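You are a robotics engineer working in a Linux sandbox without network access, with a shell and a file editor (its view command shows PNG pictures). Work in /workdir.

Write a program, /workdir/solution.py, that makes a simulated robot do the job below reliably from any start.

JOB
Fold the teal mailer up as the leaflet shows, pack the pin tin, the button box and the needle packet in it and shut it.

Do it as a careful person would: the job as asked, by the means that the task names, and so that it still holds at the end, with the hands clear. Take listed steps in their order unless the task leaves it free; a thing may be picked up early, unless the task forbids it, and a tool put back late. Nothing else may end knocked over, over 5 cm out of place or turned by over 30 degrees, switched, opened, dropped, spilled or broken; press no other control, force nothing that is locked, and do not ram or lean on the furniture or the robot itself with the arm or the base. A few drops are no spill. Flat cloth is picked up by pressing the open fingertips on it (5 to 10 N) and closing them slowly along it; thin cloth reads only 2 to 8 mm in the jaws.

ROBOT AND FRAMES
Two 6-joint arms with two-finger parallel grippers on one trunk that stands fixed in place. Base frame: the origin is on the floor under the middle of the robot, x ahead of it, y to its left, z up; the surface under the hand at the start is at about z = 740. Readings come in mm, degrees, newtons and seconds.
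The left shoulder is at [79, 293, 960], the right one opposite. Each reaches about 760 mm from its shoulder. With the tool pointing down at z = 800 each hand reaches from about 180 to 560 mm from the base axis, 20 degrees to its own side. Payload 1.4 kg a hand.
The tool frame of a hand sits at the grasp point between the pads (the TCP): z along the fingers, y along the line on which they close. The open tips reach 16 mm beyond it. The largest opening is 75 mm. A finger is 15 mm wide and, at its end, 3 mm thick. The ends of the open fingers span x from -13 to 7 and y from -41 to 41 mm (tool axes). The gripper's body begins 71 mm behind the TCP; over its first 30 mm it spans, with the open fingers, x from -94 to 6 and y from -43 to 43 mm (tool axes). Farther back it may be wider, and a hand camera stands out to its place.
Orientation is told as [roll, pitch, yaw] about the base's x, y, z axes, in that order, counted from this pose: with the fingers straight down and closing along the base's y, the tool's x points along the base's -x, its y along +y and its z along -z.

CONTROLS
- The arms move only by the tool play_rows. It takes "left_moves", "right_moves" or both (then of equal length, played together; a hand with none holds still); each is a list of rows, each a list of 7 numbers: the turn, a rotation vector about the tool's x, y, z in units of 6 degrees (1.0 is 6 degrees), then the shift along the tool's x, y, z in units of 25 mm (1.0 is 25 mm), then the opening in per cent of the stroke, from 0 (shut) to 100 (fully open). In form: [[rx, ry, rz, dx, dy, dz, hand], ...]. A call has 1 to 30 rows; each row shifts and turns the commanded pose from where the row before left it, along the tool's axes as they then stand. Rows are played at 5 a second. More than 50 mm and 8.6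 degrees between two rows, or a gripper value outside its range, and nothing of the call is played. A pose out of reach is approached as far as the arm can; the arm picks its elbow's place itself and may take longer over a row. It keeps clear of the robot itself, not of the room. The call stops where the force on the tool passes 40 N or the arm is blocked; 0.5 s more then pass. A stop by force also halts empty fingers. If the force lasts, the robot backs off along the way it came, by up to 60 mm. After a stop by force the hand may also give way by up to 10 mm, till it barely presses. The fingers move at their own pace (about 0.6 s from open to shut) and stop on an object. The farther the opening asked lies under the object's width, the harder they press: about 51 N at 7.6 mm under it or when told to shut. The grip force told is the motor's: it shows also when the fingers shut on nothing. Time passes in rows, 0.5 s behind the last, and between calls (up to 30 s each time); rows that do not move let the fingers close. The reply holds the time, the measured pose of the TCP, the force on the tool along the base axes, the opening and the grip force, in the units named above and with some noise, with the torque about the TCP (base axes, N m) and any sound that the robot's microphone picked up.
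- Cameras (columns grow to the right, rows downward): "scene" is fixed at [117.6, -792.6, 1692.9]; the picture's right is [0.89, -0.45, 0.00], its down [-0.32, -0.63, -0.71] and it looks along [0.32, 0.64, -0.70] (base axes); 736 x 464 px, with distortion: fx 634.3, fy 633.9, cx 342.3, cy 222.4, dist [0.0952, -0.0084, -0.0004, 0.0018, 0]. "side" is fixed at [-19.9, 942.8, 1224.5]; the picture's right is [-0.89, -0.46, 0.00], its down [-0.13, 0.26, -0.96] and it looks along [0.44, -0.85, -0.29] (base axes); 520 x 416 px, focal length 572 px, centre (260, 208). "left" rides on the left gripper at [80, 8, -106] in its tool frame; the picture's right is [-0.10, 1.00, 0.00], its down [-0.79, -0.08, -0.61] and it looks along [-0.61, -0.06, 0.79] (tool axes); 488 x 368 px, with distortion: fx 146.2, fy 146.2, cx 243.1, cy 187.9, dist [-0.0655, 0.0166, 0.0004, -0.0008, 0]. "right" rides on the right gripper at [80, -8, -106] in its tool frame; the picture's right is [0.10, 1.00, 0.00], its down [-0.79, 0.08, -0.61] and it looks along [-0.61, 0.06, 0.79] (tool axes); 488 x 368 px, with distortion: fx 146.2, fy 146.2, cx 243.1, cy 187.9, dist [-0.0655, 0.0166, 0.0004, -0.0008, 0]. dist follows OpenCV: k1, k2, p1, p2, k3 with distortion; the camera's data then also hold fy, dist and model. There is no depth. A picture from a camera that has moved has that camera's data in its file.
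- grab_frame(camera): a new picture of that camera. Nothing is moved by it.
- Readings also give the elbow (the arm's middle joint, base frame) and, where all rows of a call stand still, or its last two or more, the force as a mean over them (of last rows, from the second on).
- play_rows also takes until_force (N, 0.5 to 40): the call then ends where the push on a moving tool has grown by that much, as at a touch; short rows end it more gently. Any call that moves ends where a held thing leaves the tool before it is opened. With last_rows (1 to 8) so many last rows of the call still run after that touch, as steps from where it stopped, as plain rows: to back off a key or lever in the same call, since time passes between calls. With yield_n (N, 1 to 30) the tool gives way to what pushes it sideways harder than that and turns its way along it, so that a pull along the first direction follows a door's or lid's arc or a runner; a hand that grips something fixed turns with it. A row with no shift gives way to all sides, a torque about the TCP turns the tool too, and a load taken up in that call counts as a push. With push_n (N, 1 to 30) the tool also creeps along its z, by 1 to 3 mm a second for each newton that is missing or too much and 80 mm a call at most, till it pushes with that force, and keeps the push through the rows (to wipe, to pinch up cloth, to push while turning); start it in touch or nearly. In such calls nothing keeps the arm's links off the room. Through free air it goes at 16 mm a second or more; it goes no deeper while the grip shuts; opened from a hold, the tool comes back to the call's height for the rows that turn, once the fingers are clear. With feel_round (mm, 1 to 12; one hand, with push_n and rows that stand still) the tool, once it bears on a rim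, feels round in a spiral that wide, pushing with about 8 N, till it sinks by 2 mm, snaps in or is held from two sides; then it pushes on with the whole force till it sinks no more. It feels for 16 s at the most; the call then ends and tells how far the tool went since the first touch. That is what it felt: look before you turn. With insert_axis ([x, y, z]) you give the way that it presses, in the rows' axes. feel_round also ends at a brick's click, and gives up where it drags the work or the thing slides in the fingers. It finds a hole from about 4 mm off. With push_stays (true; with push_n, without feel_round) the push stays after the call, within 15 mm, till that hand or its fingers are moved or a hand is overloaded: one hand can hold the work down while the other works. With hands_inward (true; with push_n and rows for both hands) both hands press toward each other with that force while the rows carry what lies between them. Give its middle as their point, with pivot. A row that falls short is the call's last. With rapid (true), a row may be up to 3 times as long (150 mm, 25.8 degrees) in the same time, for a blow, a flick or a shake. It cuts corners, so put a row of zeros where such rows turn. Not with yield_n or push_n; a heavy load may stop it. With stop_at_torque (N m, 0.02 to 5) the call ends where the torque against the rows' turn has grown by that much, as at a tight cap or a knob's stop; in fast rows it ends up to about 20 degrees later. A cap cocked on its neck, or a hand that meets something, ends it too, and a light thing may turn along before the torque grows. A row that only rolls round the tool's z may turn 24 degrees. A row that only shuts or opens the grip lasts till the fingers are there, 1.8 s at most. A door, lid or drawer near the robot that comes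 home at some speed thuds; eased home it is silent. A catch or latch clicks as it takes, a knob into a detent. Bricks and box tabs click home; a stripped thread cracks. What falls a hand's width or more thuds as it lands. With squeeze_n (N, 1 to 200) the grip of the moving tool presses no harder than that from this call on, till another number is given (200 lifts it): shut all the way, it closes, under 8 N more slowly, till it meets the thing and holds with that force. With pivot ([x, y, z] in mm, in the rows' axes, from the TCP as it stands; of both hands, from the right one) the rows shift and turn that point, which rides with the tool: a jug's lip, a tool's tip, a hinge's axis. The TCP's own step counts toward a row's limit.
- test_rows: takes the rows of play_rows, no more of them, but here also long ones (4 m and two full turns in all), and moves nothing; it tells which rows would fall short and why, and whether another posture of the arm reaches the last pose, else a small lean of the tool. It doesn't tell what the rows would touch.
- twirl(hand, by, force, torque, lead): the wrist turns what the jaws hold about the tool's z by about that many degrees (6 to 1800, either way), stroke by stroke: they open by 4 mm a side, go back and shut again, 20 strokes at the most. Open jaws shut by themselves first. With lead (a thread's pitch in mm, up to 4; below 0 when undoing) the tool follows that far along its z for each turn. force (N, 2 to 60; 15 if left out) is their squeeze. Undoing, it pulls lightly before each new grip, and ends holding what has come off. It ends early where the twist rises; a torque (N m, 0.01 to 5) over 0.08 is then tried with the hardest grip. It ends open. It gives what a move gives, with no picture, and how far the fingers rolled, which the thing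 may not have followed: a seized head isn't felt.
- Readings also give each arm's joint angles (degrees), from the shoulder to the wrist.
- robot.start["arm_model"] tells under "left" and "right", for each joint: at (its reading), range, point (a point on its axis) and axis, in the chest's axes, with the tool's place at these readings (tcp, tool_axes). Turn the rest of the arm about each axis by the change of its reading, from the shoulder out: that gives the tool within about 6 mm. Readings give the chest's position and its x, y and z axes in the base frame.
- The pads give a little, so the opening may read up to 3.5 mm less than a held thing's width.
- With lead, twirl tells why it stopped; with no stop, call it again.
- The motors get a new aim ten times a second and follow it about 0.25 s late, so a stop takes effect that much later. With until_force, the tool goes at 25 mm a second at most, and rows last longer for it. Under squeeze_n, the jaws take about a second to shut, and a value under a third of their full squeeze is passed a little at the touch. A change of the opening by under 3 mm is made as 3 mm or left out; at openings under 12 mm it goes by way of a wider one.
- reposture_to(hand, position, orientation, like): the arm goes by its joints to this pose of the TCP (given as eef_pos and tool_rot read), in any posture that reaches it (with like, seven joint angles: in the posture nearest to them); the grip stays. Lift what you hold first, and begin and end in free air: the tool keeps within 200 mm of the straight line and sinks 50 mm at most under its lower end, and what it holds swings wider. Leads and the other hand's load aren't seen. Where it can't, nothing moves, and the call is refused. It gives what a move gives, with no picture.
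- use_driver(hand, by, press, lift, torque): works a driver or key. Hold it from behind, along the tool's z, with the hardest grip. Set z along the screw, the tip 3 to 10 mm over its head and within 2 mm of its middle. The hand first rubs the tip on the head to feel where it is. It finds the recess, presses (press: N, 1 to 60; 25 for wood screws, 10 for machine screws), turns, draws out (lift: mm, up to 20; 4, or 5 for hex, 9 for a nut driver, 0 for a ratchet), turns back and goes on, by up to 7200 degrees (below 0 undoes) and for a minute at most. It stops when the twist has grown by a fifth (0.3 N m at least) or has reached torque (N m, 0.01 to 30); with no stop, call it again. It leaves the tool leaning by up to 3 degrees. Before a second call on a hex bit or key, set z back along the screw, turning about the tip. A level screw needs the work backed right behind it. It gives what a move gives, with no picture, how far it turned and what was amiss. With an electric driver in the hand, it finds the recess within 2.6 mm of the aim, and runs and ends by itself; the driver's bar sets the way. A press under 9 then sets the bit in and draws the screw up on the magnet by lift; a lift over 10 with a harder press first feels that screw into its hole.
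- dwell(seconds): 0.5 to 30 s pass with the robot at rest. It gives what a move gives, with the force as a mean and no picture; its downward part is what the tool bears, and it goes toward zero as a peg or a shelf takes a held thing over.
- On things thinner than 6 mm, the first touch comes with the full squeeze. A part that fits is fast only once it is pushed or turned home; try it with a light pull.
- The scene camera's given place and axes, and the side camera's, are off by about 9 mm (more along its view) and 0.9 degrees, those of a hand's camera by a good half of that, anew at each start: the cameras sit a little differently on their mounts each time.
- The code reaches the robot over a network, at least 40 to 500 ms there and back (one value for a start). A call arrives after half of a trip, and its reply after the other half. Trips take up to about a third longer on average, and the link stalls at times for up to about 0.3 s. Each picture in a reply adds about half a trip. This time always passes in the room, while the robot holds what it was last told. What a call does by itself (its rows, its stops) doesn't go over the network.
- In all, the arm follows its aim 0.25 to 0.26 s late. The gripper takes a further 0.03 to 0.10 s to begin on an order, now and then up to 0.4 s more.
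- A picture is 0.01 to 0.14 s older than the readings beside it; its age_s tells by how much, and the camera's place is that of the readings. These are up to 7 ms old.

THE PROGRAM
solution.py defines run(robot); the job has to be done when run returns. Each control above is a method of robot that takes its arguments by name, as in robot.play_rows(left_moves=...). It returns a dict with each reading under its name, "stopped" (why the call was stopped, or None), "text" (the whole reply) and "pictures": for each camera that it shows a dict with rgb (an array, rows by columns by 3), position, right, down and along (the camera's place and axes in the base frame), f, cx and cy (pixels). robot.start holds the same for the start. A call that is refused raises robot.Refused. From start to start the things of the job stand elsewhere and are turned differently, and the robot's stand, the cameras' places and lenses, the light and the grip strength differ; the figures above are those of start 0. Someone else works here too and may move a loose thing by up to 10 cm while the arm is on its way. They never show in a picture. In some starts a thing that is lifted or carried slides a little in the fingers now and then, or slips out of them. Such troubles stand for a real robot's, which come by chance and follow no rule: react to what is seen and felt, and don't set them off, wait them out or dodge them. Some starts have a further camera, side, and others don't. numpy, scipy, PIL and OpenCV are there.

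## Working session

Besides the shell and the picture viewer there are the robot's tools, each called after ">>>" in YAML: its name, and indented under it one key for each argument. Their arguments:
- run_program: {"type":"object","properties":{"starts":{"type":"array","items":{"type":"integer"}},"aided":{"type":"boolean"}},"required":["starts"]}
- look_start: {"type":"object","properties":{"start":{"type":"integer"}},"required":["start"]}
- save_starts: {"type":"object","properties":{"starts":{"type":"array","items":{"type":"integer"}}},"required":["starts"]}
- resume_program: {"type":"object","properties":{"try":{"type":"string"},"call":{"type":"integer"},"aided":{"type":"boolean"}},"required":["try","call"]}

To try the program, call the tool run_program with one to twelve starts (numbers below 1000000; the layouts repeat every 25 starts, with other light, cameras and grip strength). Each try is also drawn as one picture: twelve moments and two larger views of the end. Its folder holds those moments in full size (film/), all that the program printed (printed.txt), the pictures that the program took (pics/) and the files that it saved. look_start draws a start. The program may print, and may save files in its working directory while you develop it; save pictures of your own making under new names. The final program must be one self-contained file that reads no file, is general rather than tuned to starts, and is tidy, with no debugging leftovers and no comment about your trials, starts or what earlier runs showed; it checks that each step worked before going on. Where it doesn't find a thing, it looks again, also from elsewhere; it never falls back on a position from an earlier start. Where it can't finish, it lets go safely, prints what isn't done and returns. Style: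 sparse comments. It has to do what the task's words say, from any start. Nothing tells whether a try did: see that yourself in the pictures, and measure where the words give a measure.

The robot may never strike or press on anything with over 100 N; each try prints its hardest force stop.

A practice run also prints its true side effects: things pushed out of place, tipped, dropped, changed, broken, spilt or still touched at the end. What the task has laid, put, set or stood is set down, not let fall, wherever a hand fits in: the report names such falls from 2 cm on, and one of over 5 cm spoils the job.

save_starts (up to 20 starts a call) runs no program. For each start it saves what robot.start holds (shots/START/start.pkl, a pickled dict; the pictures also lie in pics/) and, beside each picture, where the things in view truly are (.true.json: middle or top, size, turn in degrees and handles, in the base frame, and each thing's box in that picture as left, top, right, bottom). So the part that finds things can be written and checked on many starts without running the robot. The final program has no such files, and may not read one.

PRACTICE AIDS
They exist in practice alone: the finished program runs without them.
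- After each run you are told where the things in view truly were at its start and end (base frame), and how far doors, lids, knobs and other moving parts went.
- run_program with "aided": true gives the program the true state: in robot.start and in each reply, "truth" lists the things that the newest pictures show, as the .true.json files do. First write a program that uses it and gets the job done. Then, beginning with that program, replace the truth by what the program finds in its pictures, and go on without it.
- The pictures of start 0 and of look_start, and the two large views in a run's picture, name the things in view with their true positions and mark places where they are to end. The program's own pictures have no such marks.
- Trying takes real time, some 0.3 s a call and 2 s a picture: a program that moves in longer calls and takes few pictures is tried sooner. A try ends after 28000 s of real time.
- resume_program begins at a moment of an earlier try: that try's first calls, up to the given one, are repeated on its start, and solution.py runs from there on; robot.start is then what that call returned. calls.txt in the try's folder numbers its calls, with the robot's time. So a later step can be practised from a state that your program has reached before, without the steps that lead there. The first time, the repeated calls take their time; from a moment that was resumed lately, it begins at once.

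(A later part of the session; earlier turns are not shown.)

View /workdir/tmp/ends_095.png

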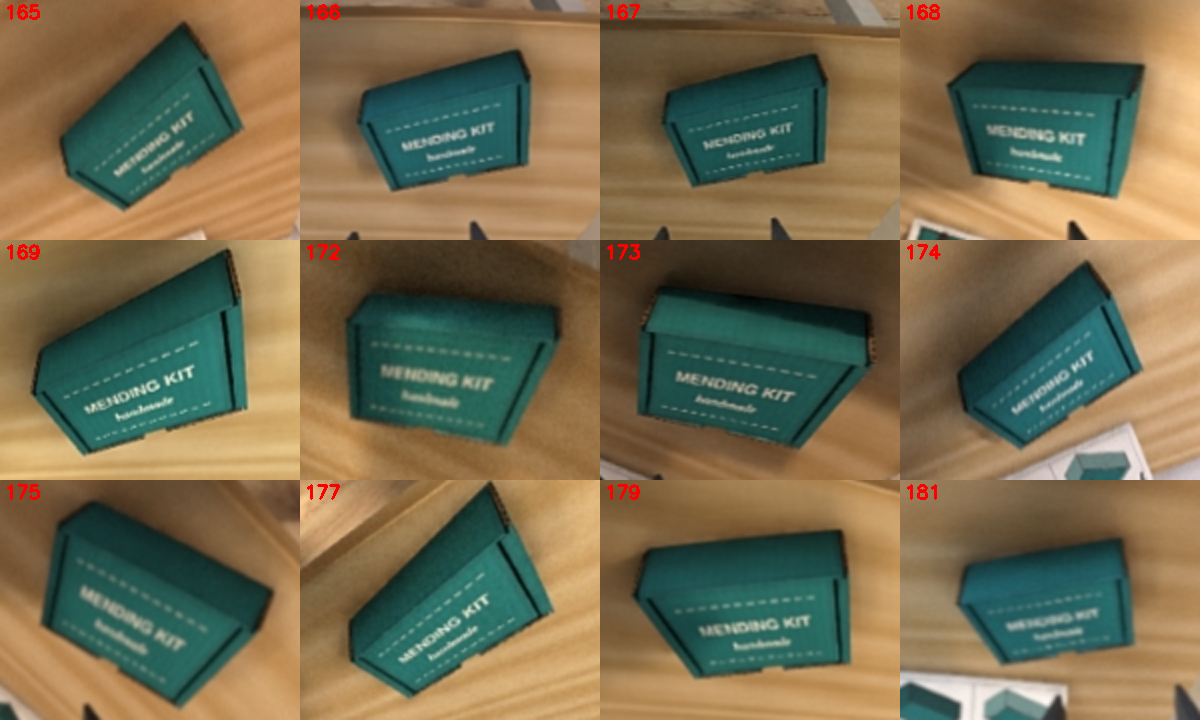

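>>> run_program:
  starts: [176,178,180,182,183,184,185,186,187,188,189,195]

```text
start 176: the program ran to its end; ended at 1289 s after 492 calls; force stops 0; side effects: none; picture: runs/096_start176/film.png
truly, at the start (base frame, mm): teal mailer middle [335.0, -116.0, 741.0], turned -119.0 degrees; pin tin middle [381.0, 148.0, 748.0], turned 152.0 degrees; teal mailer inside top [338.0, -118.0, 743.0], turned -119.0 degrees; button box middle [474.0, 115.0, 748.0], turned -102.0 degrees; needle packet middle [554.0, -29.0, 748.0], turned 133.0 degrees; teal mailer left front ear middle [318.0, 3.0, 741.0], turned to -0.0 degrees (shut 90.0, open 0.0); teal mailer left inner wall middle [417.0, 30.0, 741.0], turned to -0.0 degrees (shut 90.0, open 0.0); teal mailer left wall top middle [402.0, 4.0, 741.0], turned to -0.0 degrees (shut 90.0, open 0.0); teal mailer left outer wall middle [387.0, -23.0, 741.0], turned to -0.0 degrees (shut 90.0, open 0.0); teal mailer right outer wall middle [283.0, -208.0, 741.0], turned to -0.0 degrees (shut 90.0, open 0.0); teal mailer right front ear middle [225.0, -163.0, 741.0], turned to -0.0 degrees (shut 90.0, open 0.0); teal mailer front wall middle [271.0, -79.0, 741.0], turned to 0.0 degrees (shut 90.0, open 0.0); teal mailer right wall top middle [267.0, -235.0, 741.0], turned to -0.0 degrees (shut 90.0, open 0.0); teal mailer right back ear middle [351.0, -234.0, 741.0], turned to 0.0 degrees (shut 90.0, open 0.0); teal mailer right inner wall middle [253.0, -261.0, 741.0], turned to -0.0 degrees (shut 90.0, open 0.0); teal mailer back wall middle [399.0, -152.0, 741.0], turned to -0.0 degrees (shut 90.0, open 0.0)
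truly, at the end (base frame, mm): teal mailer middle [385.0, -17.0, 741.0], turned 108.0 degrees; pin tin middle [414.0, -36.0, 751.0], turned 107.0 degrees; teal mailer inside top [381.0, -18.0, 743.0], turned 108.0 degrees; button box middle [394.0, 20.0, 751.0], turned -71.0 degrees; needle packet middle [362.0, -20.0, 751.0], turned 109.0 degrees; ribbon reel middle [358.0, -495.0, 778.0], turned 0.0 degrees; ribbon reel middle [304.0, -495.0, 778.0], turned 0.0 degrees; ribbon reel middle [412.0, -495.0, 778.0], turned 0.0 degrees; teal mailer right wall top middle [362.0, 55.0, 796.0], turned to 92.2 degrees (shut 90.0, open 0.0); reel holder middle [412.0, -495.0, 747.0], turned 0.0 degrees; ribbon reel middle [466.0, -495.0, 778.0], turned 0.0 degrees; teal mailer right outer wall middle [361.0, 58.0, 769.0], turned to 89.5 degrees (shut 90.0, open 0.0); teal mailer right front ear middle [388.0, 63.0, 768.0], turned to 89.4 degrees (shut 90.0, open 0.0); teal mailer right inner wall middle [364.0, 51.0, 770.0], turned to 87.1 degrees (shut 90.0, open 0.0); teal mailer right lid wing middle [364.0, 46.0, 775.0], turned to 93.6 degrees (shut 90.0, open 0.0); teal mailer right back ear middle [338.0, 47.0, 767.0], turned to 89.4 degrees (shut 90.0, open 0.0)
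truly, parts that move: teal mailer left front ear turns from 90 (shut) to 0 (open) degrees: -0 at the start, -32.5 to 157.6 on the way, 89.4 at the end; teal mailer left inner wall turns from 90 (shut) to 0 (open) degrees: -0 at the start, -0 to 111.4 on the way, 86.9 at the end; teal mailer left wall top turns from 90 (shut) to 0 (open) degrees: -0 at the start, -0 to 98.9 on the way, 92.3 at the end; teal mailer left outer wall turns from 90 (shut) to 0 (open) degrees: -0 at the start, -0 to 90.5 on the way, 89.5 at the end; teal mailer right outer wall turns from 90 (shut) to 0 (open) degrees: -0 at the start, -0 to 90.5 on the way, 89.5 at the end; teal mailer right front ear turns from 90 (shut) to 0 (open) degrees: -0 at the start, -32.5 to 160 on the way, 89.4 at the end; teal mailer front wall turns from 90 (shut) to 0 (open) degrees: 0 at the start, 0 to 147.9 on the way, 89.1 at the end; teal mailer right wall top turns from 90 (shut) to 0 (open) degrees: -0 at the start, -0.1 to 98.6 on the way, 92.2 at the end
The mailer is folded, packed and shut.

start 178: the program ran to its end; ended at 1320 s after 497 calls; force stops 0; side effects: none; picture: runs/096_start178/film.png
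truly, at the start (base frame, mm): teal mailer middle [472.0, -202.0, 741.0], turned -96.0 degrees; pin tin middle [504.0, 121.0, 748.0], turned 51.0 degrees; teal mailer inside top [476.0, -202.0, 743.0], turned -96.0 degrees; button box middle [616.0, 132.0, 748.0], turned 97.0 degrees; needle packet middle [578.0, -14.0, 748.0], turned -1.0 degrees; teal mailer front wall middle [399.0, -194.0, 741.0], turned to 0.0 degrees (shut 90.0, open 0.0); teal mailer right front ear middle [390.0, -289.0, 741.0], turned to -0.0 degrees (shut 90.0, open 0.0); teal mailer right outer wall middle [461.0, -307.0, 741.0], turned to -0.0 degrees (shut 90.0, open 0.0); teal mailer left front ear middle [410.0, -100.0, 741.0], turned to -0.0 degrees (shut 90.0, open 0.0); teal mailer right wall top middle [458.0, -338.0, 741.0], turned to -0.0 degrees (shut 90.0, open 0.0); teal mailer right inner wall middle [455.0, -368.0, 741.0], turned to -0.0 degrees (shut 90.0, open 0.0); teal mailer back wall middle [546.0, -210.0, 741.0], turned to -0.0 degrees (shut 90.0, open 0.0); teal mailer left outer wall middle [483.0, -97.0, 741.0], turned to -0.0 degrees (shut 90.0, open 0.0); teal mailer right back ear middle [534.0, -304.0, 741.0], turned to 0.0 degrees (shut 90.0, open 0.0); teal mailer left wall top middle [487.0, -66.0, 741.0], turned to -0.0 degrees (shut 90.0, open 0.0); teal mailer left back ear middle [554.0, -115.0, 741.0], turned to 0.0 degrees (shut 90.0, open 0.0)
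truly, at the end (base frame, mm): teal mailer middle [410.0, -51.0, 741.0], turned 109.0 degrees; pin tin middle [434.0, -69.0, 751.0], turned 109.0 degrees; teal mailer inside top [406.0, -52.0, 743.0], turned 109.0 degrees; button box middle [419.0, -16.0, 751.0], turned -70.0 degrees; needle packet middle [385.0, -56.0, 751.0], turned -73.0 degrees; teal mailer right wall top middle [386.0, 20.0, 796.0], turned to 91.6 degrees (shut 90.0, open 0.0); ribbon reel middle [454.0, -545.0, 778.0], turned 0.0 degrees; teal mailer right outer wall middle [385.0, 24.0, 769.0], turned to 89.5 degrees (shut 90.0, open 0.0); teal mailer right front ear middle [411.0, 29.0, 768.0], turned to 89.4 degrees (shut 90.0, open 0.0); teal mailer right inner wall middle [387.0, 17.0, 770.0], turned to 87.6 degrees (shut 90.0, open 0.0); teal mailer right back ear middle [361.0, 12.0, 767.0], turned to 89.4 degrees (shut 90.0, open 0.0); teal mailer right lid wing middle [388.0, 11.0, 775.0], turned to 94.4 degrees (shut 90.0, open 0.0); ribbon reel middle [508.0, -545.0, 778.0], turned 0.0 degrees; teal mailer lid middle [409.0, -51.0, 795.0], turned to 91.1 degrees (shut 90.0, open 0.0); teal mailer tuck flap middle [451.0, -37.0, 769.0], turned to 88.5 degrees (shut 90.0, open 0.0); teal mailer front wall middle [454.0, -36.0, 769.0], turned to 89.1 degrees (shut 90.0, open 0.0)
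truly, parts that move: teal mailer front wall turns from 90 (shut) to 0 (open) degrees: 0 at the start, 0 to 143.8 on the way, 89.1 at the end; teal mailer right front ear turns from 90 (shut) to 0 (open) degrees: -0 at the start, -20.9 to 155.9 on the way, 89.4 at the end; teal mailer right outer wall turns from 90 (shut) to 0 (open) degrees: -0 at the start, -0 to 90.5 on the way, 89.5 at the end; teal mailer left front ear turns from 90 (shut) to 0 (open) degrees: -0 at the start, -20.9 to 152.2 on the way, 89.4 at the end; teal mailer right wall top turns from 90 (shut) to 0 (open) degrees: -0 at the start, -0 to 99.2 on the way, 91.6 at the end; teal mailer right inner wall turns from 90 (shut) to 0 (open) degrees: -0 at the start, -0 to 111.6 on the way, 87.6 at the end; teal mailer back wall turns from 90 (shut) to 0 (open) degrees: -0 at the start, -0.1 to 156 on the way, 91.4 at the end; teal mailer left outer wall turns from 90 (shut) to 0 (open) degrees: -0 at the start, -0.2 to 90.5 on the way, 89.5 at the end
The mailer is folded, packed and shut.

start 180: the program ran to its end; ended at 1252 s after 493 calls; force stops 0; side effects: none; picture: runs/096_start180/film.png
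truly, at the start (base frame, mm): teal mailer middle [399.0, -184.0, 741.0], turned -25.0 degrees; pin tin middle [296.0, 61.0, 748.0], turned -51.0 degrees; teal mailer inside top [400.0, -180.0, 743.0], turned -25.0 degrees; button box middle [286.0, -37.0, 748.0], turned -134.0 degrees; needle packet middle [382.0, 109.0, 748.0], turned 174.0 degrees; teal mailer left front ear middle [282.0, -208.0, 741.0], turned to -0.0 degrees (shut 90.0, open 0.0); teal mailer front wall middle [367.0, -250.0, 741.0], turned to 0.0 degrees (shut 90.0, open 0.0); teal mailer left outer wall middle [303.0, -138.0, 741.0], turned to -0.0 degrees (shut 90.0, open 0.0); teal mailer left wall top middle [275.0, -125.0, 741.0], turned to -0.0 degrees (shut 90.0, open 0.0); teal mailer left inner wall middle [248.0, -112.0, 741.0], turned to -0.0 degrees (shut 90.0, open 0.0); teal mailer left back ear middle [344.0, -77.0, 741.0], turned to 0.0 degrees (shut 90.0, open 0.0); teal mailer back wall middle [430.0, -117.0, 741.0], turned to -0.0 degrees (shut 90.0, open 0.0); teal mailer right front ear middle [453.0, -290.0, 741.0], turned to -0.0 degrees (shut 90.0, open 0.0); teal mailer left lid wing middle [383.0, -14.0, 741.0], turned to 0.0 degrees (shut 90.0, open 0.0); teal mailer right outer wall middle [494.0, -229.0, 741.0], turned to -0.0 degrees (shut 90.0, open 0.0); teal mailer right back ear middle [515.0, -159.0, 741.0], turned to 0.0 degrees (shut 90.0, open 0.0)
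truly, at the end (base frame, mm): teal mailer middle [396.0, -46.0, 741.0], turned 90.0 degrees; pin tin middle [417.0, -75.0, 751.0], turned -90.0 degrees; teal mailer inside top [392.0, -46.0, 743.0], turned 90.0 degrees; button box middle [346.0, 118.0, 759.0], turned -89.0 degrees; needle packet middle [360.0, 142.0, 748.0], turned -179.0 degrees; teal mailer right lid wing middle [320.0, 41.0, 830.0], turned to 0.2 degrees (shut 90.0, open 0.0); ribbon reel middle [358.0, -545.0, 778.0], turned 0.0 degrees; ribbon reel middle [304.0, -545.0, 778.0], turned 0.0 degrees; ribbon reel middle [412.0, -545.0, 778.0], turned 0.0 degrees; teal mailer right wall top middle [397.0, 29.0, 796.0], turned to 93.4 degrees (shut 90.0, open 0.0); teal mailer right back ear middle [370.0, 29.0, 768.0], turned to 89.4 degrees (shut 90.0, open 0.0); teal mailer right outer wall middle [397.0, 32.0, 769.0], turned to 89.5 degrees (shut 90.0, open 0.0); reel holder middle [412.0, -545.0, 747.0], turned 0.0 degrees; teal mailer right inner wall middle [397.0, 25.0, 769.0], turned to 85.8 degrees (shut 90.0, open 0.0); ribbon reel middle [466.0, -545.0, 778.0], turned 0.0 degrees; teal mailer right front ear middle [423.0, 28.0, 767.0], turned to 89.4 degrees (shut 90.0, open 0.0)
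truly, parts that move: teal mailer left front ear turns from 90 (shut) to 0 (open) degrees: -0 at the start, -38.8 to 156.9 on the way, 89.4 at the end; teal mailer front wall turns from 90 (shut) to 0 (open) degrees: 0 at the start, 0 to 149.4 on the way, 90 at the end; teal mailer left outer wall turns from 90 (shut) to 0 (open) degrees: -0 at the start, -0 to 90.5 on the way, 89.5 at the end; teal mailer left wall top turns from 90 (shut) to 0 (open) degrees: -0 at the start, -0 to 99 on the way, 92.8 at the end; teal mailer left inner wall turns from 90 (shut) to 0 (open) degrees: -0 at the start, -0 to 112 on the way, 86.5 at the end; teal mailer left back ear turns from 90 (shut) to 0 (open) degrees: 0 at the start, -57.9 to 153.3 on the way, 89.4 at the end; teal mailer back wall turns from 90 (shut) to 0 (open) degrees: -0 at the start, -0.2 to 154.6 on the way, 89.5 at the end; teal mailer right front ear turns from 90 (shut) to 0 (open) degrees: -0 at the start, -38.8 to 155.7 on the way, 89.4 at the end
Could not put the needle packet aside: the needle packet has been moved.
Could not pack the button box: the button box has been moved.
Could not pack the button box: the button box has been moved.
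Could not pack the button box: the button box has been moved.
Could not pack the button box: the button box has been moved.
Could not pack the button box: the button box has been moved.
Could not pack the button box: the button box has been moved.
Not done: pack the button box; pack the needle packet; fold the right wing; fold the left wing; fold the tuck; shut the lid.

start 182: the program ran to its end; ended at 1302 s after 504 calls; force stops 0; side effects: none; picture: runs/096_start182/film.png
truly, at the start (base frame, mm): teal mailer middle [447.0, -123.0, 741.0], turned -91.0 degrees; pin tin middle [559.0, 164.0, 748.0], turned 76.0 degrees; teal mailer inside top [451.0, -123.0, 743.0], turned -91.0 degrees; button box middle [554.0, 65.0, 748.0], turned 162.0 degrees; needle packet middle [635.0, 152.0, 748.0], turned -76.0 degrees; teal mailer front wall middle [373.0, -122.0, 741.0], turned to 0.0 degrees (shut 90.0, open 0.0); teal mailer right front ear middle [372.0, -217.0, 741.0], turned to -0.0 degrees (shut 90.0, open 0.0); teal mailer right outer wall middle [444.0, -229.0, 741.0], turned to -0.0 degrees (shut 90.0, open 0.0); teal mailer right wall top middle [444.0, -260.0, 741.0], turned to -0.0 degrees (shut 90.0, open 0.0); teal mailer left front ear middle [377.0, -27.0, 741.0], turned to -0.0 degrees (shut 90.0, open 0.0); teal mailer right inner wall middle [443.0, -290.0, 741.0], turned to -0.0 degrees (shut 90.0, open 0.0); teal mailer right back ear middle [517.0, -220.0, 741.0], turned to 0.0 degrees (shut 90.0, open 0.0); teal mailer back wall middle [521.0, -125.0, 741.0], turned to -0.0 degrees (shut 90.0, open 0.0); teal mailer left outer wall middle [449.0, -17.0, 741.0], turned to -0.0 degrees (shut 90.0, open 0.0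); teal mailer left wall top middle [450.0, 13.0, 741.0], turned to -0.0 degrees (shut 90.0, open 0.0); teal mailer left back ear middle [521.0, -30.0, 741.0], turned to 0.0 degrees (shut 90.0, open 0.0)
truly, at the end (base frame, mm): teal mailer middle [392.0, -21.0, 741.0], turned 105.0 degrees; pin tin middle [418.0, -45.0, 751.0], turned -74.0 degrees; teal mailer inside top [388.0, -22.0, 743.0], turned 105.0 degrees; button box middle [403.0, 8.0, 751.0], turned 106.0 degrees; needle packet middle [369.0, -32.0, 751.0], turned 102.0 degrees; ribbon reel middle [404.0, -495.0, 778.0], turned 0.0 degrees; ribbon reel middle [458.0, -495.0, 778.0], turned 0.0 degrees; teal mailer right wall top middle [373.0, 52.0, 796.0], turned to 91.5 degrees (shut 90.0, open 0.0); teal mailer right outer wall middle [372.0, 55.0, 769.0], turned to 89.5 degrees (shut 90.0, open 0.0); teal mailer right front ear middle [399.0, 59.0, 768.0], turned to 89.4 degrees (shut 90.0, open 0.0); teal mailer right inner wall middle [374.0, 48.0, 770.0], turned to 87.8 degrees (shut 90.0, open 0.0); teal mailer right back ear middle [348.0, 45.0, 767.0], turned to 89.4 degrees (shut 90.0, open 0.0); teal mailer right lid wing middle [374.0, 42.0, 775.0], turned to 94.3 degrees (shut 90.0, open 0.0); ribbon reel middle [512.0, -495.0, 778.0], turned 0.0 degrees; reel holder middle [512.0, -495.0, 747.0], turned 0.0 degrees; teal mailer lid middle [392.0, -21.0, 795.0], turned to 90.9 degrees (shut 90.0, open 0.0)
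truly, parts that move: teal mailer front wall turns from 90 (shut) to 0 (open) degrees: 0 at the start, 0 to 145.8 on the way, 89.1 at the end; teal mailer right front ear turns from 90 (shut) to 0 (open) degrees: -0 at the start, -26.6 to 153.4 on the way, 89.4 at the end; teal mailer right outer wall turns from 90 (shut) to 0 (open) degrees: -0 at the start, -0.1 to 90.5 on the way, 89.5 at the end; teal mailer right wall top turns from 90 (shut) to 0 (open) degrees: -0 at the start, -0 to 98.4 on the way, 91.5 at the end; teal mailer left front ear turns from 90 (shut) to 0 (open) degrees: -0 at the start, -26.6 to 156.9 on the way, 89.4 at the end; teal mailer right inner wall turns from 90 (shut) to 0 (open) degrees: -0 at the start, -0 to 111.1 on the way, 87.8 at the end; teal mailer right back ear turns from 90 (shut) to 0 (open) degrees: 0 at the start, -57.1 to 149.1 on the way, 89.4 at the end; teal mailer back wall turns from 90 (shut) to 0 (open) degrees: -0 at the start, -0 to 154.3 on the way, 91.4 at the end
The mailer is folded, packed and shut.

start 183: the program ran to its end; ended at 1244 s after 477 calls; force stops 0; side effects: none; picture: runs/096_start183/film.png
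truly, at the start (base frame, mm): teal mailer middle [470.0, -118.0, 741.0], turned 152.0 degrees; pin tin middle [471.0, 161.0, 748.0], turned 65.0 degrees; teal mailer inside top [468.0, -121.0, 743.0], turned 152.0 degrees; button box middle [434.0, 274.0, 748.0], turned -117.0 degrees; needle packet middle [710.0, 260.0, 748.0], turned 23.0 degrees; teal mailer right wall top middle [349.0, -53.0, 741.0], turned to -0.0 degrees (shut 90.0, open 0.0); teal mailer right back ear middle [352.0, -137.0, 741.0], turned to 0.0 degrees (shut 90.0, open 0.0); teal mailer right inner wall middle [323.0, -39.0, 741.0], turned to -0.0 degrees (shut 90.0, open 0.0); teal mailer right outer wall middle [376.0, -68.0, 741.0], turned to -0.0 degrees (shut 90.0, open 0.0); teal mailer right lid wing middle [324.0, -206.0, 741.0], turned to 0.0 degrees (shut 90.0, open 0.0); teal mailer right front ear middle [420.0, -9.0, 741.0], turned to -0.0 degrees (shut 90.0, open 0.0); teal mailer back wall middle [435.0, -183.0, 741.0], turned to -0.0 degrees (shut 90.0, open 0.0); teal mailer lid middle [401.0, -247.0, 741.0], turned to -0.0 degrees (shut 90.0, open 0.0); teal mailer front wall middle [505.0, -53.0, 741.0], turned to 0.0 degrees (shut 90.0, open 0.0); teal mailer tuck flap middle [369.0, -307.0, 741.0], turned to -0.0 degrees (shut 90.0, open 0.0); teal mailer left back ear middle [519.0, -226.0, 741.0], turned to 0.0 degrees (shut 90.0, open 0.0)
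truly, at the end (base frame, mm): teal mailer middle [416.0, 63.0, 741.0], turned 106.0 degrees; pin tin middle [445.0, 38.0, 751.0], turned 101.0 degrees; teal mailer inside top [413.0, 62.0, 743.0], turned 106.0 degrees; button box middle [430.0, 93.0, 751.0], turned -75.0 degrees; needle packet middle [394.0, 59.0, 751.0], turned -75.0 degrees; ribbon reel middle [454.0, -395.0, 778.0], turned 0.0 degrees; teal mailer right wall top middle [396.0, 136.0, 796.0], turned to 92.0 degrees (shut 90.0, open 0.0); teal mailer right outer wall middle [395.0, 139.0, 769.0], turned to 89.5 degrees (shut 90.0, open 0.0); teal mailer right back ear middle [371.0, 129.0, 767.0], turned to 89.4 degrees (shut 90.0, open 0.0); teal mailer right inner wall middle [397.0, 132.0, 770.0], turned to 87.2 degrees (shut 90.0, open 0.0); teal mailer right lid wing middle [398.0, 126.0, 775.0], turned to 93.4 degrees (shut 90.0, open 0.0); teal mailer right front ear middle [422.0, 143.0, 768.0], turned to 89.4 degrees (shut 90.0, open 0.0); ribbon reel middle [508.0, -395.0, 778.0], turned 0.0 degrees; teal mailer lid middle [416.0, 63.0, 795.0], turned to 90.8 degrees (shut 90.0, open 0.0); ribbon reel middle [562.0, -395.0, 778.0], turned 0.0 degrees; teal mailer back wall middle [372.0, 51.0, 769.0], turned to 91.3 degrees (shut 90.0, open 0.0)
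truly, parts that move: teal mailer right wall top turns from 90 (shut) to 0 (open) degrees: -0 at the start, -0.1 to 99 on the way, 92 at the end; teal mailer right back ear turns from 90 (shut) to 0 (open) degrees: 0 at the start, -61.3 to 151.3 on the way, 89.4 at the end; teal mailer right inner wall turns from 90 (shut) to 0 (open) degrees: -0 at the start, -0 to 111.9 on the way, 87.2 at the end; teal mailer right outer wall turns from 90 (shut) to 0 (open) degrees: -0 at the start, -0.2 to 90.5 on the way, 89.5 at the end; teal mailer right lid wing turns from 90 (shut) to 0 (open) degrees: 0 at the start, 0 to 157.2 on the way, 93.4 at the end; teal mailer right front ear turns from 90 (shut) to 0 (open) degrees: -0 at the start, -25.5 to 153.4 on the way, 89.4 at the end; teal mailer back wall turns from 90 (shut) to 0 (open) degrees: -0 at the start, -0.1 to 155.6 on the way, 91.3 at the end; teal mailer lid turns from 90 (shut) to 0 (open) degrees: -0 at the start, -92.6 to 91.5 on the way, 90.8 at the end
The mailer is folded, packed and shut.

start 184: the program ran to its end; ended at 1389 s after 525 calls; force stops 0; side effects: none; picture: runs/096_start184/film.png
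truly, at the start (base frame, mm): teal mailer middle [365.0, -244.0, 741.0], turned 118.0 degrees; pin tin middle [501.0, 20.0, 748.0], turned -77.0 degrees; teal mailer inside top [361.0, -246.0, 743.0], turned 118.0 degrees; button box middle [406.0, -28.0, 748.0], turned 75.0 degrees; needle packet middle [312.0, 29.0, 748.0], turned 97.0 degrees; teal mailer back wall middle [299.0, -278.0, 741.0], turned to -0.0 degrees (shut 90.0, open 0.0); teal mailer lid middle [235.0, -312.0, 741.0], turned to -0.0 degrees (shut 90.0, open 0.0); teal mailer right back ear middle [257.0, -193.0, 741.0], turned to 0.0 degrees (shut 90.0, open 0.0); teal mailer right lid wing middle [195.0, -235.0, 741.0], turned to 0.0 degrees (shut 90.0, open 0.0); teal mailer left back ear middle [345.0, -361.0, 741.0], turned to 0.0 degrees (shut 90.0, open 0.0); teal mailer right outer wall middle [316.0, -150.0, 741.0], turned to -0.0 degrees (shut 90.0, open 0.0); teal mailer left lid wing middle [275.0, -388.0, 741.0], turned to 0.0 degrees (shut 90.0, open 0.0); teal mailer tuck flap middle [174.0, -344.0, 741.0], turned to -0.0 degrees (shut 90.0, open 0.0); teal mailer left outer wall middle [414.0, -338.0, 741.0], turned to -0.0 degrees (shut 90.0, open 0.0); teal mailer right wall top middle [301.0, -123.0, 741.0], turned to -0.0 degrees (shut 90.0, open 0.0); teal mailer front wall middle [430.0, -210.0, 741.0], turned to 0.0 degrees (shut 90.0, open 0.0)
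truly, at the end (base frame, mm): teal mailer middle [375.0, -61.0, 741.0], turned 108.0 degrees; pin tin middle [403.0, -86.0, 751.0], turned -75.0 degrees; teal mailer inside top [371.0, -62.0, 743.0], turned 108.0 degrees; button box middle [383.0, -33.0, 751.0], turned 110.0 degrees; needle packet middle [349.0, -67.0, 751.0], turned 110.0 degrees; ribbon reel middle [358.0, -545.0, 778.0], turned 0.0 degrees; ribbon reel middle [304.0, -545.0, 778.0], turned 0.0 degrees; ribbon reel middle [412.0, -545.0, 778.0], turned 0.0 degrees; teal mailer right wall top middle [351.0, 10.0, 796.0], turned to 92.6 degrees (shut 90.0, open 0.0); reel holder middle [412.0, -545.0, 747.0], turned 0.0 degrees; teal mailer right outer wall middle [350.0, 13.0, 769.0], turned to 89.5 degrees (shut 90.0, open 0.0); teal mailer right front ear middle [377.0, 19.0, 768.0], turned to 89.4 degrees (shut 90.0, open 0.0); ribbon reel middle [466.0, -545.0, 778.0], turned 0.0 degrees; teal mailer right inner wall middle [352.0, 7.0, 770.0], turned to 86.7 degrees (shut 90.0, open 0.0); teal mailer right lid wing middle [353.0, 1.0, 775.0], turned to 93.8 degrees (shut 90.0, open 0.0); teal mailer right back ear middle [326.0, 2.0, 767.0], turned to 89.4 degrees (shut 90.0, open 0.0)
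truly, parts that move: teal mailer back wall turns from 90 (shut) to 0 (open) degrees: -0 at the start, -0 to 157.5 on the way, 91.3 at the end; teal mailer lid turns from 90 (shut) to 0 (open) degrees: -0 at the start, -94.8 to 91.5 on the way, 90.8 at the end; teal mailer right back ear turns from 90 (shut) to 0 (open) degrees: 0 at the start, -67.3 to 152.4 on the way, 89.4 at the end; teal mailer right lid wing turns from 90 (shut) to 0 (open) degrees: 0 at the start, -1.2 to 157.8 on the way, 93.8 at the end; teal mailer left back ear turns from 90 (shut) to 0 (open) degrees: 0 at the start, -67.3 to 152.8 on the way, 89.4 at the end; teal mailer right outer wall turns from 90 (shut) to 0 (open) degrees: -0 at the start, -0.1 to 90.5 on the way, 89.5 at the end; teal mailer left lid wing turns from 90 (shut) to 0 (open) degrees: 0 at the start, -1.5 to 156.3 on the way, 93 at the end; teal mailer tuck flap turns from 90 (shut) to 0 (open) degrees: -0 at the start, -18.2 to 141.5 on the way, 88.8 at the end
Could not put the button box aside: the fingers do not hold the button box.
The mailer is folded, packed and shut.

start 185: the program ran to its end; ended at 1279 s after 494 calls; force stops 0; side effects: none; picture: runs/096_start185/film.png
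truly, at the start (base frame, mm): teal mailer middle [388.0, -100.0, 741.0], turned 113.0 degrees; pin tin middle [315.0, 134.0, 748.0], turned 119.0 degrees; teal mailer inside top [384.0, -101.0, 743.0], turned 113.0 degrees; button box middle [391.0, 140.0, 748.0], turned -92.0 degrees; needle packet middle [627.0, 169.0, 748.0], turned -75.0 degrees; teal mailer back wall middle [320.0, -128.0, 741.0], turned to -0.0 degrees (shut 90.0, open 0.0); teal mailer right back ear middle [285.0, -40.0, 741.0], turned to 0.0 degrees (shut 90.0, open 0.0); teal mailer right outer wall middle [347.0, -2.0, 741.0], turned to -0.0 degrees (shut 90.0, open 0.0); teal mailer lid middle [253.0, -156.0, 741.0], turned to -0.0 degrees (shut 90.0, open 0.0); teal mailer right lid wing middle [220.0, -76.0, 741.0], turned to 0.0 degrees (shut 90.0, open 0.0); teal mailer right wall top middle [336.0, 27.0, 741.0], turned to -0.0 degrees (shut 90.0, open 0.0); teal mailer left back ear middle [357.0, -215.0, 741.0], turned to 0.0 degrees (shut 90.0, open 0.0); teal mailer front wall middle [456.0, -71.0, 741.0], turned to 0.0 degrees (shut 90.0, open 0.0); teal mailer right inner wall middle [324.0, 54.0, 741.0], turned to 0.0 degrees (shut 90.0, open 0.0); teal mailer right front ear middle [419.0, 16.0, 741.0], turned to -0.0 degrees (shut 90.0, open 0.0); teal mailer left lid wing middle [286.0, -236.0, 741.0], turned to 0.0 degrees (shut 90.0, open 0.0)
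truly, at the end (base frame, mm): teal mailer middle [385.0, -21.0, 741.0], turned 105.0 degrees; pin tin middle [410.0, -43.0, 751.0], turned 104.0 degrees; teal mailer inside top [381.0, -22.0, 743.0], turned 105.0 degrees; button box middle [396.0, 11.0, 751.0], turned -74.0 degrees; needle packet middle [359.0, -26.0, 751.0], turned -75.0 degrees; ribbon reel middle [354.0, -495.0, 778.0], turned 0.0 degrees; ribbon reel middle [408.0, -495.0, 778.0], turned 0.0 degrees; teal mailer right wall top middle [365.0, 52.0, 796.0], turned to 91.8 degrees (shut 90.0, open 0.0); ribbon reel middle [462.0, -495.0, 778.0], turned 0.0 degrees; teal mailer right outer wall middle [364.0, 55.0, 769.0], turned to 89.5 degrees (shut 90.0, open 0.0); teal mailer right front ear middle [391.0, 59.0, 768.0], turned to 89.4 degrees (shut 90.0, open 0.0); teal mailer right inner wall middle [366.0, 48.0, 770.0], turned to 87.4 degrees (shut 90.0, open 0.0); teal mailer right lid wing middle [367.0, 42.0, 775.0], turned to 93.3 degrees (shut 90.0, open 0.0); teal mailer right back ear middle [340.0, 45.0, 767.0], turned to 89.4 degrees (shut 90.0, open 0.0); reel holder middle [462.0, -495.0, 747.0], turned 0.0 degrees; ribbon reel middle [516.0, -495.0, 778.0], turned 0.0 degrees
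truly, parts that move: teal mailer back wall turns from 90 (shut) to 0 (open) degrees: -0 at the start, -0 to 156 on the way, 91.3 at the end; teal mailer right back ear turns from 90 (shut) to 0 (open) degrees: 0 at the start, -62.6 to 150.8 on the way, 89.4 at the end; teal mailer right outer wall turns from 90 (shut) to 0 (open) degrees: -0 at the start, -0.1 to 90.5 on the way, 89.5 at the end; teal mailer lid turns from 90 (shut) to 0 (open) degrees: -0 at the start, -91.4 to 91.5 on the way, 90.7 at the end; teal mailer right lid wing turns from 90 (shut) to 0 (open) degrees: 0 at the start, -1.3 to 156.9 on the way, 93.3 at the end; teal mailer right wall top turns from 90 (shut) to 0 (open) degrees: -0 at the start, -0 to 98.6 on the way, 91.8 at the end; teal mailer left back ear turns from 90 (shut) to 0 (open) degrees: 0 at the start, -62.6 to 153.2 on the way, 89.4 at the end; teal mailer front wall turns from 90 (shut) to 0 (open) degrees: 0 at the start, 0 to 145.6 on the way, 89.1 at the end
The mailer is folded, packed and shut.

start 186: the program ran to its end; ended at 1317 s after 530 calls; force stops 0; side effects: none; picture: runs/096_start186/film.png
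truly, at the start (base frame, mm): teal mailer middle [499.0, -168.0, 741.0], turned 163.0 degrees; pin tin middle [420.0, 9.0, 748.0], turned -71.0 degrees; teal mailer inside top [498.0, -172.0, 743.0], turned 163.0 degrees; button box middle [669.0, 85.0, 748.0], turned 61.0 degrees; needle packet middle [543.0, -24.0, 748.0], turned 9.0 degrees; teal mailer right back ear middle [387.0, -209.0, 741.0], turned to 0.0 degrees (shut 90.0, open 0.0); teal mailer right lid wing middle [373.0, -283.0, 741.0], turned to 0.0 degrees (shut 90.0, open 0.0); teal mailer right wall top middle [368.0, -128.0, 741.0], turned to -0.0 degrees (shut 90.0, open 0.0); teal mailer right inner wall middle [340.0, -119.0, 741.0], turned to -0.0 degrees (shut 90.0, open 0.0); teal mailer right outer wall middle [398.0, -137.0, 741.0], turned to -0.0 degrees (shut 90.0, open 0.0); teal mailer back wall middle [478.0, -239.0, 741.0], turned to -0.0 degrees (shut 90.0, open 0.0); teal mailer lid middle [456.0, -308.0, 741.0], turned to -0.0 degrees (shut 90.0, open 0.0); teal mailer right front ear middle [430.0, -71.0, 741.0], turned to -0.0 degrees (shut 90.0, open 0.0); teal mailer tuck flap middle [436.0, -374.0, 741.0], turned to -0.0 degrees (shut 90.0, open 0.0); teal mailer front wall middle [521.0, -98.0, 741.0], turned to 0.0 degrees (shut 90.0, open 0.0); teal mailer left lid wing middle [539.0, -333.0, 741.0], turned to 0.0 degrees (shut 90.0, open 0.0)
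truly, at the end (base frame, mm): teal mailer middle [377.0, -92.0, 741.0], turned 110.0 degrees; pin tin middle [407.0, -111.0, 751.0], turned -69.0 degrees; teal mailer inside top [373.0, -93.0, 743.0], turned 110.0 degrees; button box middle [386.0, -59.0, 751.0], turned -70.0 degrees; needle packet middle [355.0, -100.0, 751.0], turned -73.0 degrees; ribbon reel middle [404.0, -545.0, 778.0], turned 0.0 degrees; ribbon reel middle [458.0, -545.0, 778.0], turned 0.0 degrees; teal mailer right wall top middle [350.0, -21.0, 796.0], turned to 90.7 degrees (shut 90.0, open 0.0); teal mailer right front ear middle [376.0, -12.0, 768.0], turned to 89.4 degrees (shut 90.0, open 0.0); teal mailer right outer wall middle [349.0, -18.0, 769.0], turned to 89.5 degrees (shut 90.0, open 0.0); ribbon reel middle [512.0, -545.0, 778.0], turned 0.0 degrees; teal mailer right inner wall middle [352.0, -25.0, 770.0], turned to 88.5 degrees (shut 90.0, open 0.0); teal mailer right lid wing middle [353.0, -30.0, 775.0], turned to 93.9 degrees (shut 90.0, open 0.0); teal mailer right back ear middle [326.0, -30.0, 767.0], turned to 89.4 degrees (shut 90.0, open 0.0); reel holder middle [512.0, -545.0, 747.0], turned 0.0 degrees; teal mailer left wall top middle [403.0, -162.0, 796.0], turned to 92.9 degrees (shut 90.0, open 0.0)
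truly, parts that move: teal mailer right back ear turns from 90 (shut) to 0 (open) degrees: 0 at the start, -50.1 to 150.9 on the way, 89.4 at the end; teal mailer right lid wing turns from 90 (shut) to 0 (open) degrees: 0 at the start, 0 to 158 on the way, 93.9 at the end; teal mailer right wall top turns from 90 (shut) to 0 (open) degrees: -0 at the start, -0 to 97.7 on the way, 90.7 at the end; teal mailer right inner wall turns from 90 (shut) to 0 (open) degrees: -0 at the start, -0 to 111.1 on the way, 88.5 at the end; teal mailer right outer wall turns from 90 (shut) to 0 (open) degrees: -0 at the start, -0 to 90.5 on the way, 89.5 at the end; teal mailer back wall turns from 90 (shut) to 0 (open) degrees: -0 at the start, -0 to 152.3 on the way, 91.3 at the end; teal mailer lid turns from 90 (shut) to 0 (open) degrees: -0 at the start, -92.5 to 91.5 on the way, 90.7 at the end; teal mailer right front ear turns from 90 (shut) to 0 (open) degrees: -0 at the start, -21.1 to 148.7 on the way, 89.4 at the end
Could not pack the pin tin: the fingers do not hold the pin tin.
Could not pack the pin tin: the fingers do not hold the pin tin.
The mailer is folded, packed and shut.

start 187: the program ran to its end; ended at 1590 s after 588 calls; force stops 0; side effects: none; picture: runs/096_start187/film.png
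truly, at the start (base frame, mm): teal mailer middle [339.0, -94.0, 741.0], turned 18.0 degrees; pin tin middle [256.0, 205.0, 748.0], turned 168.0 degrees; teal mailer inside top [338.0, -90.0, 743.0], turned 18.0 degrees; button box middle [457.0, 92.0, 748.0], turned -173.0 degrees; needle packet middle [479.0, 186.0, 748.0], turned 85.0 degrees; teal mailer left back ear middle [226.0, -54.0, 741.0], turned to 0.0 degrees (shut 90.0, open 0.0); teal mailer back wall middle [316.0, -23.0, 741.0], turned to -0.0 degrees (shut 90.0, open 0.0); teal mailer left lid wing middle [211.0, 19.0, 741.0], turned to 0.0 degrees (shut 90.0, open 0.0); teal mailer left outer wall middle [238.0, -126.0, 741.0], turned to -0.0 degrees (shut 90.0, open 0.0); teal mailer lid middle [294.0, 46.0, 741.0], turned to -0.0 degrees (shut 90.0, open 0.0); teal mailer left wall top middle [209.0, -136.0, 741.0], turned to -0.0 degrees (shut 90.0, open 0.0); teal mailer left inner wall middle [180.0, -145.0, 741.0], turned to -0.0 degrees (shut 90.0, open 0.0); teal mailer left front ear middle [271.0, -192.0, 741.0], turned to -0.0 degrees (shut 90.0, open 0.0); teal mailer right back ear middle [407.0, 4.0, 741.0], turned to 0.0 degrees (shut 90.0, open 0.0); teal mailer front wall middle [362.0, -164.0, 741.0], turned to 0.0 degrees (shut 90.0, open 0.0); teal mailer tuck flap middle [273.0, 111.0, 741.0], turned to -0.0 degrees (shut 90.0, open 0.0)
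truly, at the end (base frame, mm): teal mailer middle [377.0, 17.0, 741.0], turned 106.0 degrees; pin tin middle [404.0, -7.0, 751.0], turned 105.0 degrees; teal mailer inside top [373.0, 16.0, 743.0], turned 106.0 degrees; button box middle [390.0, 47.0, 751.0], turned 106.0 degrees; needle packet middle [354.0, 8.0, 751.0], turned 106.0 degrees; ribbon reel middle [308.0, -445.0, 778.0], turned 0.0 degrees; ribbon reel middle [362.0, -445.0, 778.0], turned 0.0 degrees; ribbon reel middle [254.0, -445.0, 778.0], turned 0.0 degrees; ribbon reel middle [416.0, -445.0, 778.0], turned 0.0 degrees; reel holder middle [362.0, -445.0, 747.0], turned 0.0 degrees; teal mailer right wall top middle [356.0, 89.0, 796.0], turned to 91.8 degrees (shut 90.0, open 0.0); ribbon reel middle [470.0, -445.0, 778.0], turned 0.0 degrees; teal mailer right outer wall middle [355.0, 92.0, 769.0], turned to 89.5 degrees (shut 90.0, open 0.0); teal mailer right front ear middle [382.0, 97.0, 768.0], turned to 89.4 degrees (shut 90.0, open 0.0); teal mailer right inner wall middle [357.0, 86.0, 770.0], turned to 87.5 degrees (shut 90.0, open 0.0); teal mailer right lid wing middle [358.0, 80.0, 775.0], turned to 93.8 degrees (shut 90.0, open 0.0)
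truly, parts that move: teal mailer left back ear turns from 90 (shut) to 0 (open) degrees: 0 at the start, -61.7 to 151.9 on the way, 89.4 at the end; teal mailer back wall turns from 90 (shut) to 0 (open) degrees: -0 at the start, -0.1 to 155.7 on the way, 91.3 at the end; teal mailer left lid wing turns from 90 (shut) to 0 (open) degrees: 0 at the start, -1 to 157.7 on the way, 93.8 at the end; teal mailer left outer wall turns from 90 (shut) to 0 (open) degrees: -0 at the start, -0 to 90.5 on the way, 89.5 at the end; teal mailer lid turns from 90 (shut) to 0 (open) degrees: -0 at the start, -93.3 to 91.5 on the way, 90.7 at the end; teal mailer left wall top turns from 90 (shut) to 0 (open) degrees: -0 at the start, -0 to 99.1 on the way, 92.9 at the end; teal mailer left inner wall turns from 90 (shut) to 0 (open) degrees: -0 at the start, -0 to 110.4 on the way, 86.3 at the end; teal mailer left front ear turns from 90 (shut) to 0 (open) degrees: -0 at the start, -31.2 to 155.8 on the way, 89.4 at the end
The mailer is folded, packed and shut.

start 188: the program ran to its end; ended at 1317 s after 530 calls; force stops 0; side effects: none; picture: runs/096_start188/film.png
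truly, at the start (base frame, mm): teal mailer middle [372.0, -227.0, 741.0], turned -80.0 degrees; pin tin middle [310.0, 81.0, 748.0], turned 11.0 degrees; teal mailer inside top [376.0, -226.0, 743.0], turned -80.0 degrees; button box middle [549.0, 19.0, 748.0], turned 29.0 degrees; needle packet middle [404.0, 145.0, 748.0], turned -84.0 degrees; teal mailer front wall middle [300.0, -240.0, 741.0], turned to 0.0 degrees (shut 90.0, open 0.0); teal mailer left front ear middle [284.0, -146.0, 741.0], turned to -0.0 degrees (shut 90.0, open 0.0); teal mailer left outer wall middle [353.0, -122.0, 741.0], turned to -0.0 degrees (shut 90.0, open 0.0); teal mailer right front ear middle [318.0, -333.0, 741.0], turned to -0.0 degrees (shut 90.0, open 0.0); teal mailer back wall middle [445.0, -213.0, 741.0], turned to -0.0 degrees (shut 90.0, open 0.0); teal mailer right outer wall middle [391.0, -331.0, 741.0], turned to -0.0 degrees (shut 90.0, open 0.0); teal mailer left wall top middle [348.0, -92.0, 741.0], turned to -0.0 degrees (shut 90.0, open 0.0); teal mailer left back ear middle [427.0, -120.0, 741.0], turned to 0.0 degrees (shut 90.0, open 0.0); teal mailer right wall top middle [396.0, -361.0, 741.0], turned to -0.0 degrees (shut 90.0, open 0.0); teal mailer left inner wall middle [342.0, -62.0, 741.0], turned to -0.0 degrees (shut 90.0, open 0.0); teal mailer right back ear middle [460.0, -307.0, 741.0], turned to 0.0 degrees (shut 90.0, open 0.0)
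truly, at the end (base frame, mm): teal mailer middle [387.0, -10.0, 741.0], turned 105.0 degrees; pin tin middle [413.0, -30.0, 751.0], turned -74.0 degrees; teal mailer inside top [383.0, -11.0, 743.0], turned 105.0 degrees; button box middle [400.0, 24.0, 751.0], turned -75.0 degrees; needle packet middle [364.0, -15.0, 751.0], turned 107.0 degrees; ribbon reel middle [358.0, -495.0, 778.0], turned 0.0 degrees; ribbon reel middle [304.0, -495.0, 778.0], turned 0.0 degrees; ribbon reel middle [412.0, -495.0, 778.0], turned 0.0 degrees; teal mailer right wall top middle [367.0, 63.0, 796.0], turned to 91.2 degrees (shut 90.0, open 0.0); teal mailer right outer wall middle [366.0, 66.0, 769.0], turned to 89.5 degrees (shut 90.0, open 0.0); reel holder middle [412.0, -495.0, 747.0], turned 0.0 degrees; teal mailer right front ear middle [393.0, 70.0, 768.0], turned to 89.4 degrees (shut 90.0, open 0.0); ribbon reel middle [466.0, -495.0, 778.0], turned 0.0 degrees; teal mailer right inner wall middle [368.0, 59.0, 770.0], turned to 88.0 degrees (shut 90.0, open 0.0); teal mailer right lid wing middle [369.0, 53.0, 775.0], turned to 93.8 degrees (shut 90.0, open 0.0); teal mailer right back ear middle [342.0, 56.0, 767.0], turned to 89.4 degrees (shut 90.0, open 0.0)
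truly, parts that move: teal mailer front wall turns from 90 (shut) to 0 (open) degrees: 0 at the start, 0 to 145.2 on the way, 89.1 at the end; teal mailer left front ear turns from 90 (shut) to 0 (open) degrees: -0 at the start, -24.9 to 158 on the way, 89.4 at the end; teal mailer left outer wall turns from 90 (shut) to 0 (open) degrees: -0 at the start, -0.1 to 90.5 on the way, 89.5 at the end; teal mailer right front ear turns from 90 (shut) to 0 (open) degrees: -0 at the start, -24.9 to 148.1 on the way, 89.4 at the end; teal mailer back wall turns from 90 (shut) to 0 (open) degrees: -0 at the start, -0.1 to 155.2 on the way, 91.3 at the end; teal mailer right outer wall turns from 90 (shut) to 0 (open) degrees: -0 at the start, -0 to 90.5 on the way, 89.5 at the end; teal mailer left wall top turns from 90 (shut) to 0 (open) degrees: -0 at the start, -0 to 99.1 on the way, 91.8 at the end; teal mailer left back ear turns from 90 (shut) to 0 (open) degrees: 0 at the start, -60.1 to 151.9 on the way, 89.4 at the end
Could not pack the button box: the button box has been moved.
The mailer is folded, packed and shut.

start 189: the program ran to its end; ended at 1400 s after 495 calls; force stops 0; side effects: none; picture: runs/096_start189/film.png
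truly, at the start (base frame, mm): teal mailer middle [503.0, -93.0, 741.0], turned 42.0 degrees; pin tin middle [673.0, 245.0, 748.0], turned 175.0 degrees; teal mailer inside top [500.0, -90.0, 743.0], turned 42.0 degrees; button box middle [468.0, 155.0, 748.0], turned 175.0 degrees; needle packet middle [606.0, 157.0, 748.0], turned -99.0 degrees; teal mailer left back ear middle [384.0, -102.0, 741.0], turned to 0.0 degrees (shut 90.0, open 0.0); teal mailer left lid wing middle [341.0, -41.0, 741.0], turned to 0.0 degrees (shut 90.0, open 0.0); teal mailer left wall top middle [401.0, -184.0, 741.0], turned to -0.0 degrees (shut 90.0, open 0.0); teal mailer left inner wall middle [378.0, -203.0, 741.0], turned to -0.0 degrees (shut 90.0, open 0.0); teal mailer left outer wall middle [424.0, -163.0, 741.0], turned to -0.0 degrees (shut 90.0, open 0.0); teal mailer tuck flap middle [360.0, 68.0, 741.0], turned to -0.0 degrees (shut 90.0, open 0.0); teal mailer lid middle [405.0, 17.0, 741.0], turned to -0.0 degrees (shut 90.0, open 0.0); teal mailer back wall middle [453.0, -37.0, 741.0], turned to -0.0 degrees (shut 90.0, open 0.0); teal mailer left front ear middle [480.0, -210.0, 741.0], turned to -0.0 degrees (shut 90.0, open 0.0); teal mailer right lid wing middle [470.0, 75.0, 741.0], turned to 0.0 degrees (shut 90.0, open 0.0); teal mailer front wall middle [552.0, -147.0, 741.0], turned to 0.0 degrees (shut 90.0, open 0.0)
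truly, at the end (base frame, mm): teal mailer middle [391.0, 15.0, 741.0], turned 105.0 degrees; pin tin middle [417.0, -7.0, 751.0], turned 104.0 degrees; teal mailer inside top [387.0, 14.0, 743.0], turned 105.0 degrees; button box middle [405.0, 47.0, 751.0], turned 106.0 degrees; needle packet middle [368.0, 9.0, 751.0], turned 105.0 degrees; ribbon reel middle [404.0, -445.0, 778.0], turned 0.0 degrees; ribbon reel middle [458.0, -445.0, 778.0], turned 0.0 degrees; teal mailer right wall top middle [371.0, 87.0, 796.0], turned to 92.4 degrees (shut 90.0, open 0.0); teal mailer right outer wall middle [371.0, 91.0, 769.0], turned to 89.5 degrees (shut 90.0, open 0.0); teal mailer right front ear middle [397.0, 94.0, 768.0], turned to 89.4 degrees (shut 90.0, open 0.0); teal mailer right inner wall middle [372.0, 84.0, 770.0], turned to 86.8 degrees (shut 90.0, open 0.0); teal mailer right back ear middle [346.0, 81.0, 767.0], turned to 89.4 degrees (shut 90.0, open 0.0); teal mailer right lid wing middle [373.0, 78.0, 775.0], turned to 94.2 degrees (shut 90.0, open 0.0); ribbon reel middle [512.0, -445.0, 778.0], turned 0.0 degrees; reel holder middle [512.0, -445.0, 747.0], turned 0.0 degrees; ribbon reel middle [566.0, -445.0, 778.0], turned 0.0 degrees
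truly, parts that move: teal mailer left back ear turns from 90 (shut) to 0 (open) degrees: 0 at the start, -62.9 to 152.1 on the way, 89.4 at the end; teal mailer left lid wing turns from 90 (shut) to 0 (open) degrees: 0 at the start, -1.1 to 157.9 on the way, 94 at the end; teal mailer left wall top turns from 90 (shut) to 0 (open) degrees: -0 at the start, -0.3 to 99.3 on the way, 93.3 at the end; teal mailer left inner wall turns from 90 (shut) to 0 (open) degrees: -0 at the start, -0 to 110.4 on the way, 86 at the end; teal mailer left outer wall turns from 90 (shut) to 0 (open) degrees: -0 at the start, -0.1 to 90.5 on the way, 89.5 at the end; teal mailer tuck flap turns from 90 (shut) to 0 (open) degrees: -0 at the start, -19.2 to 140.7 on the way, 88.8 at the end; teal mailer lid turns from 90 (shut) to 0 (open) degrees: -0 at the start, -95 to 91.5 on the way, 90.8 at the end; teal mailer back wall turns from 90 (shut) to 0 (open) degrees: -0 at the start, -0.1 to 156.1 on the way, 91.3 at the end
The mailer is folded, packed and shut.

start 195: the program ran to its end; ended at 1229 s after 484 calls; force stops 0; side effects: none; picture: runs/096_start195/film.png
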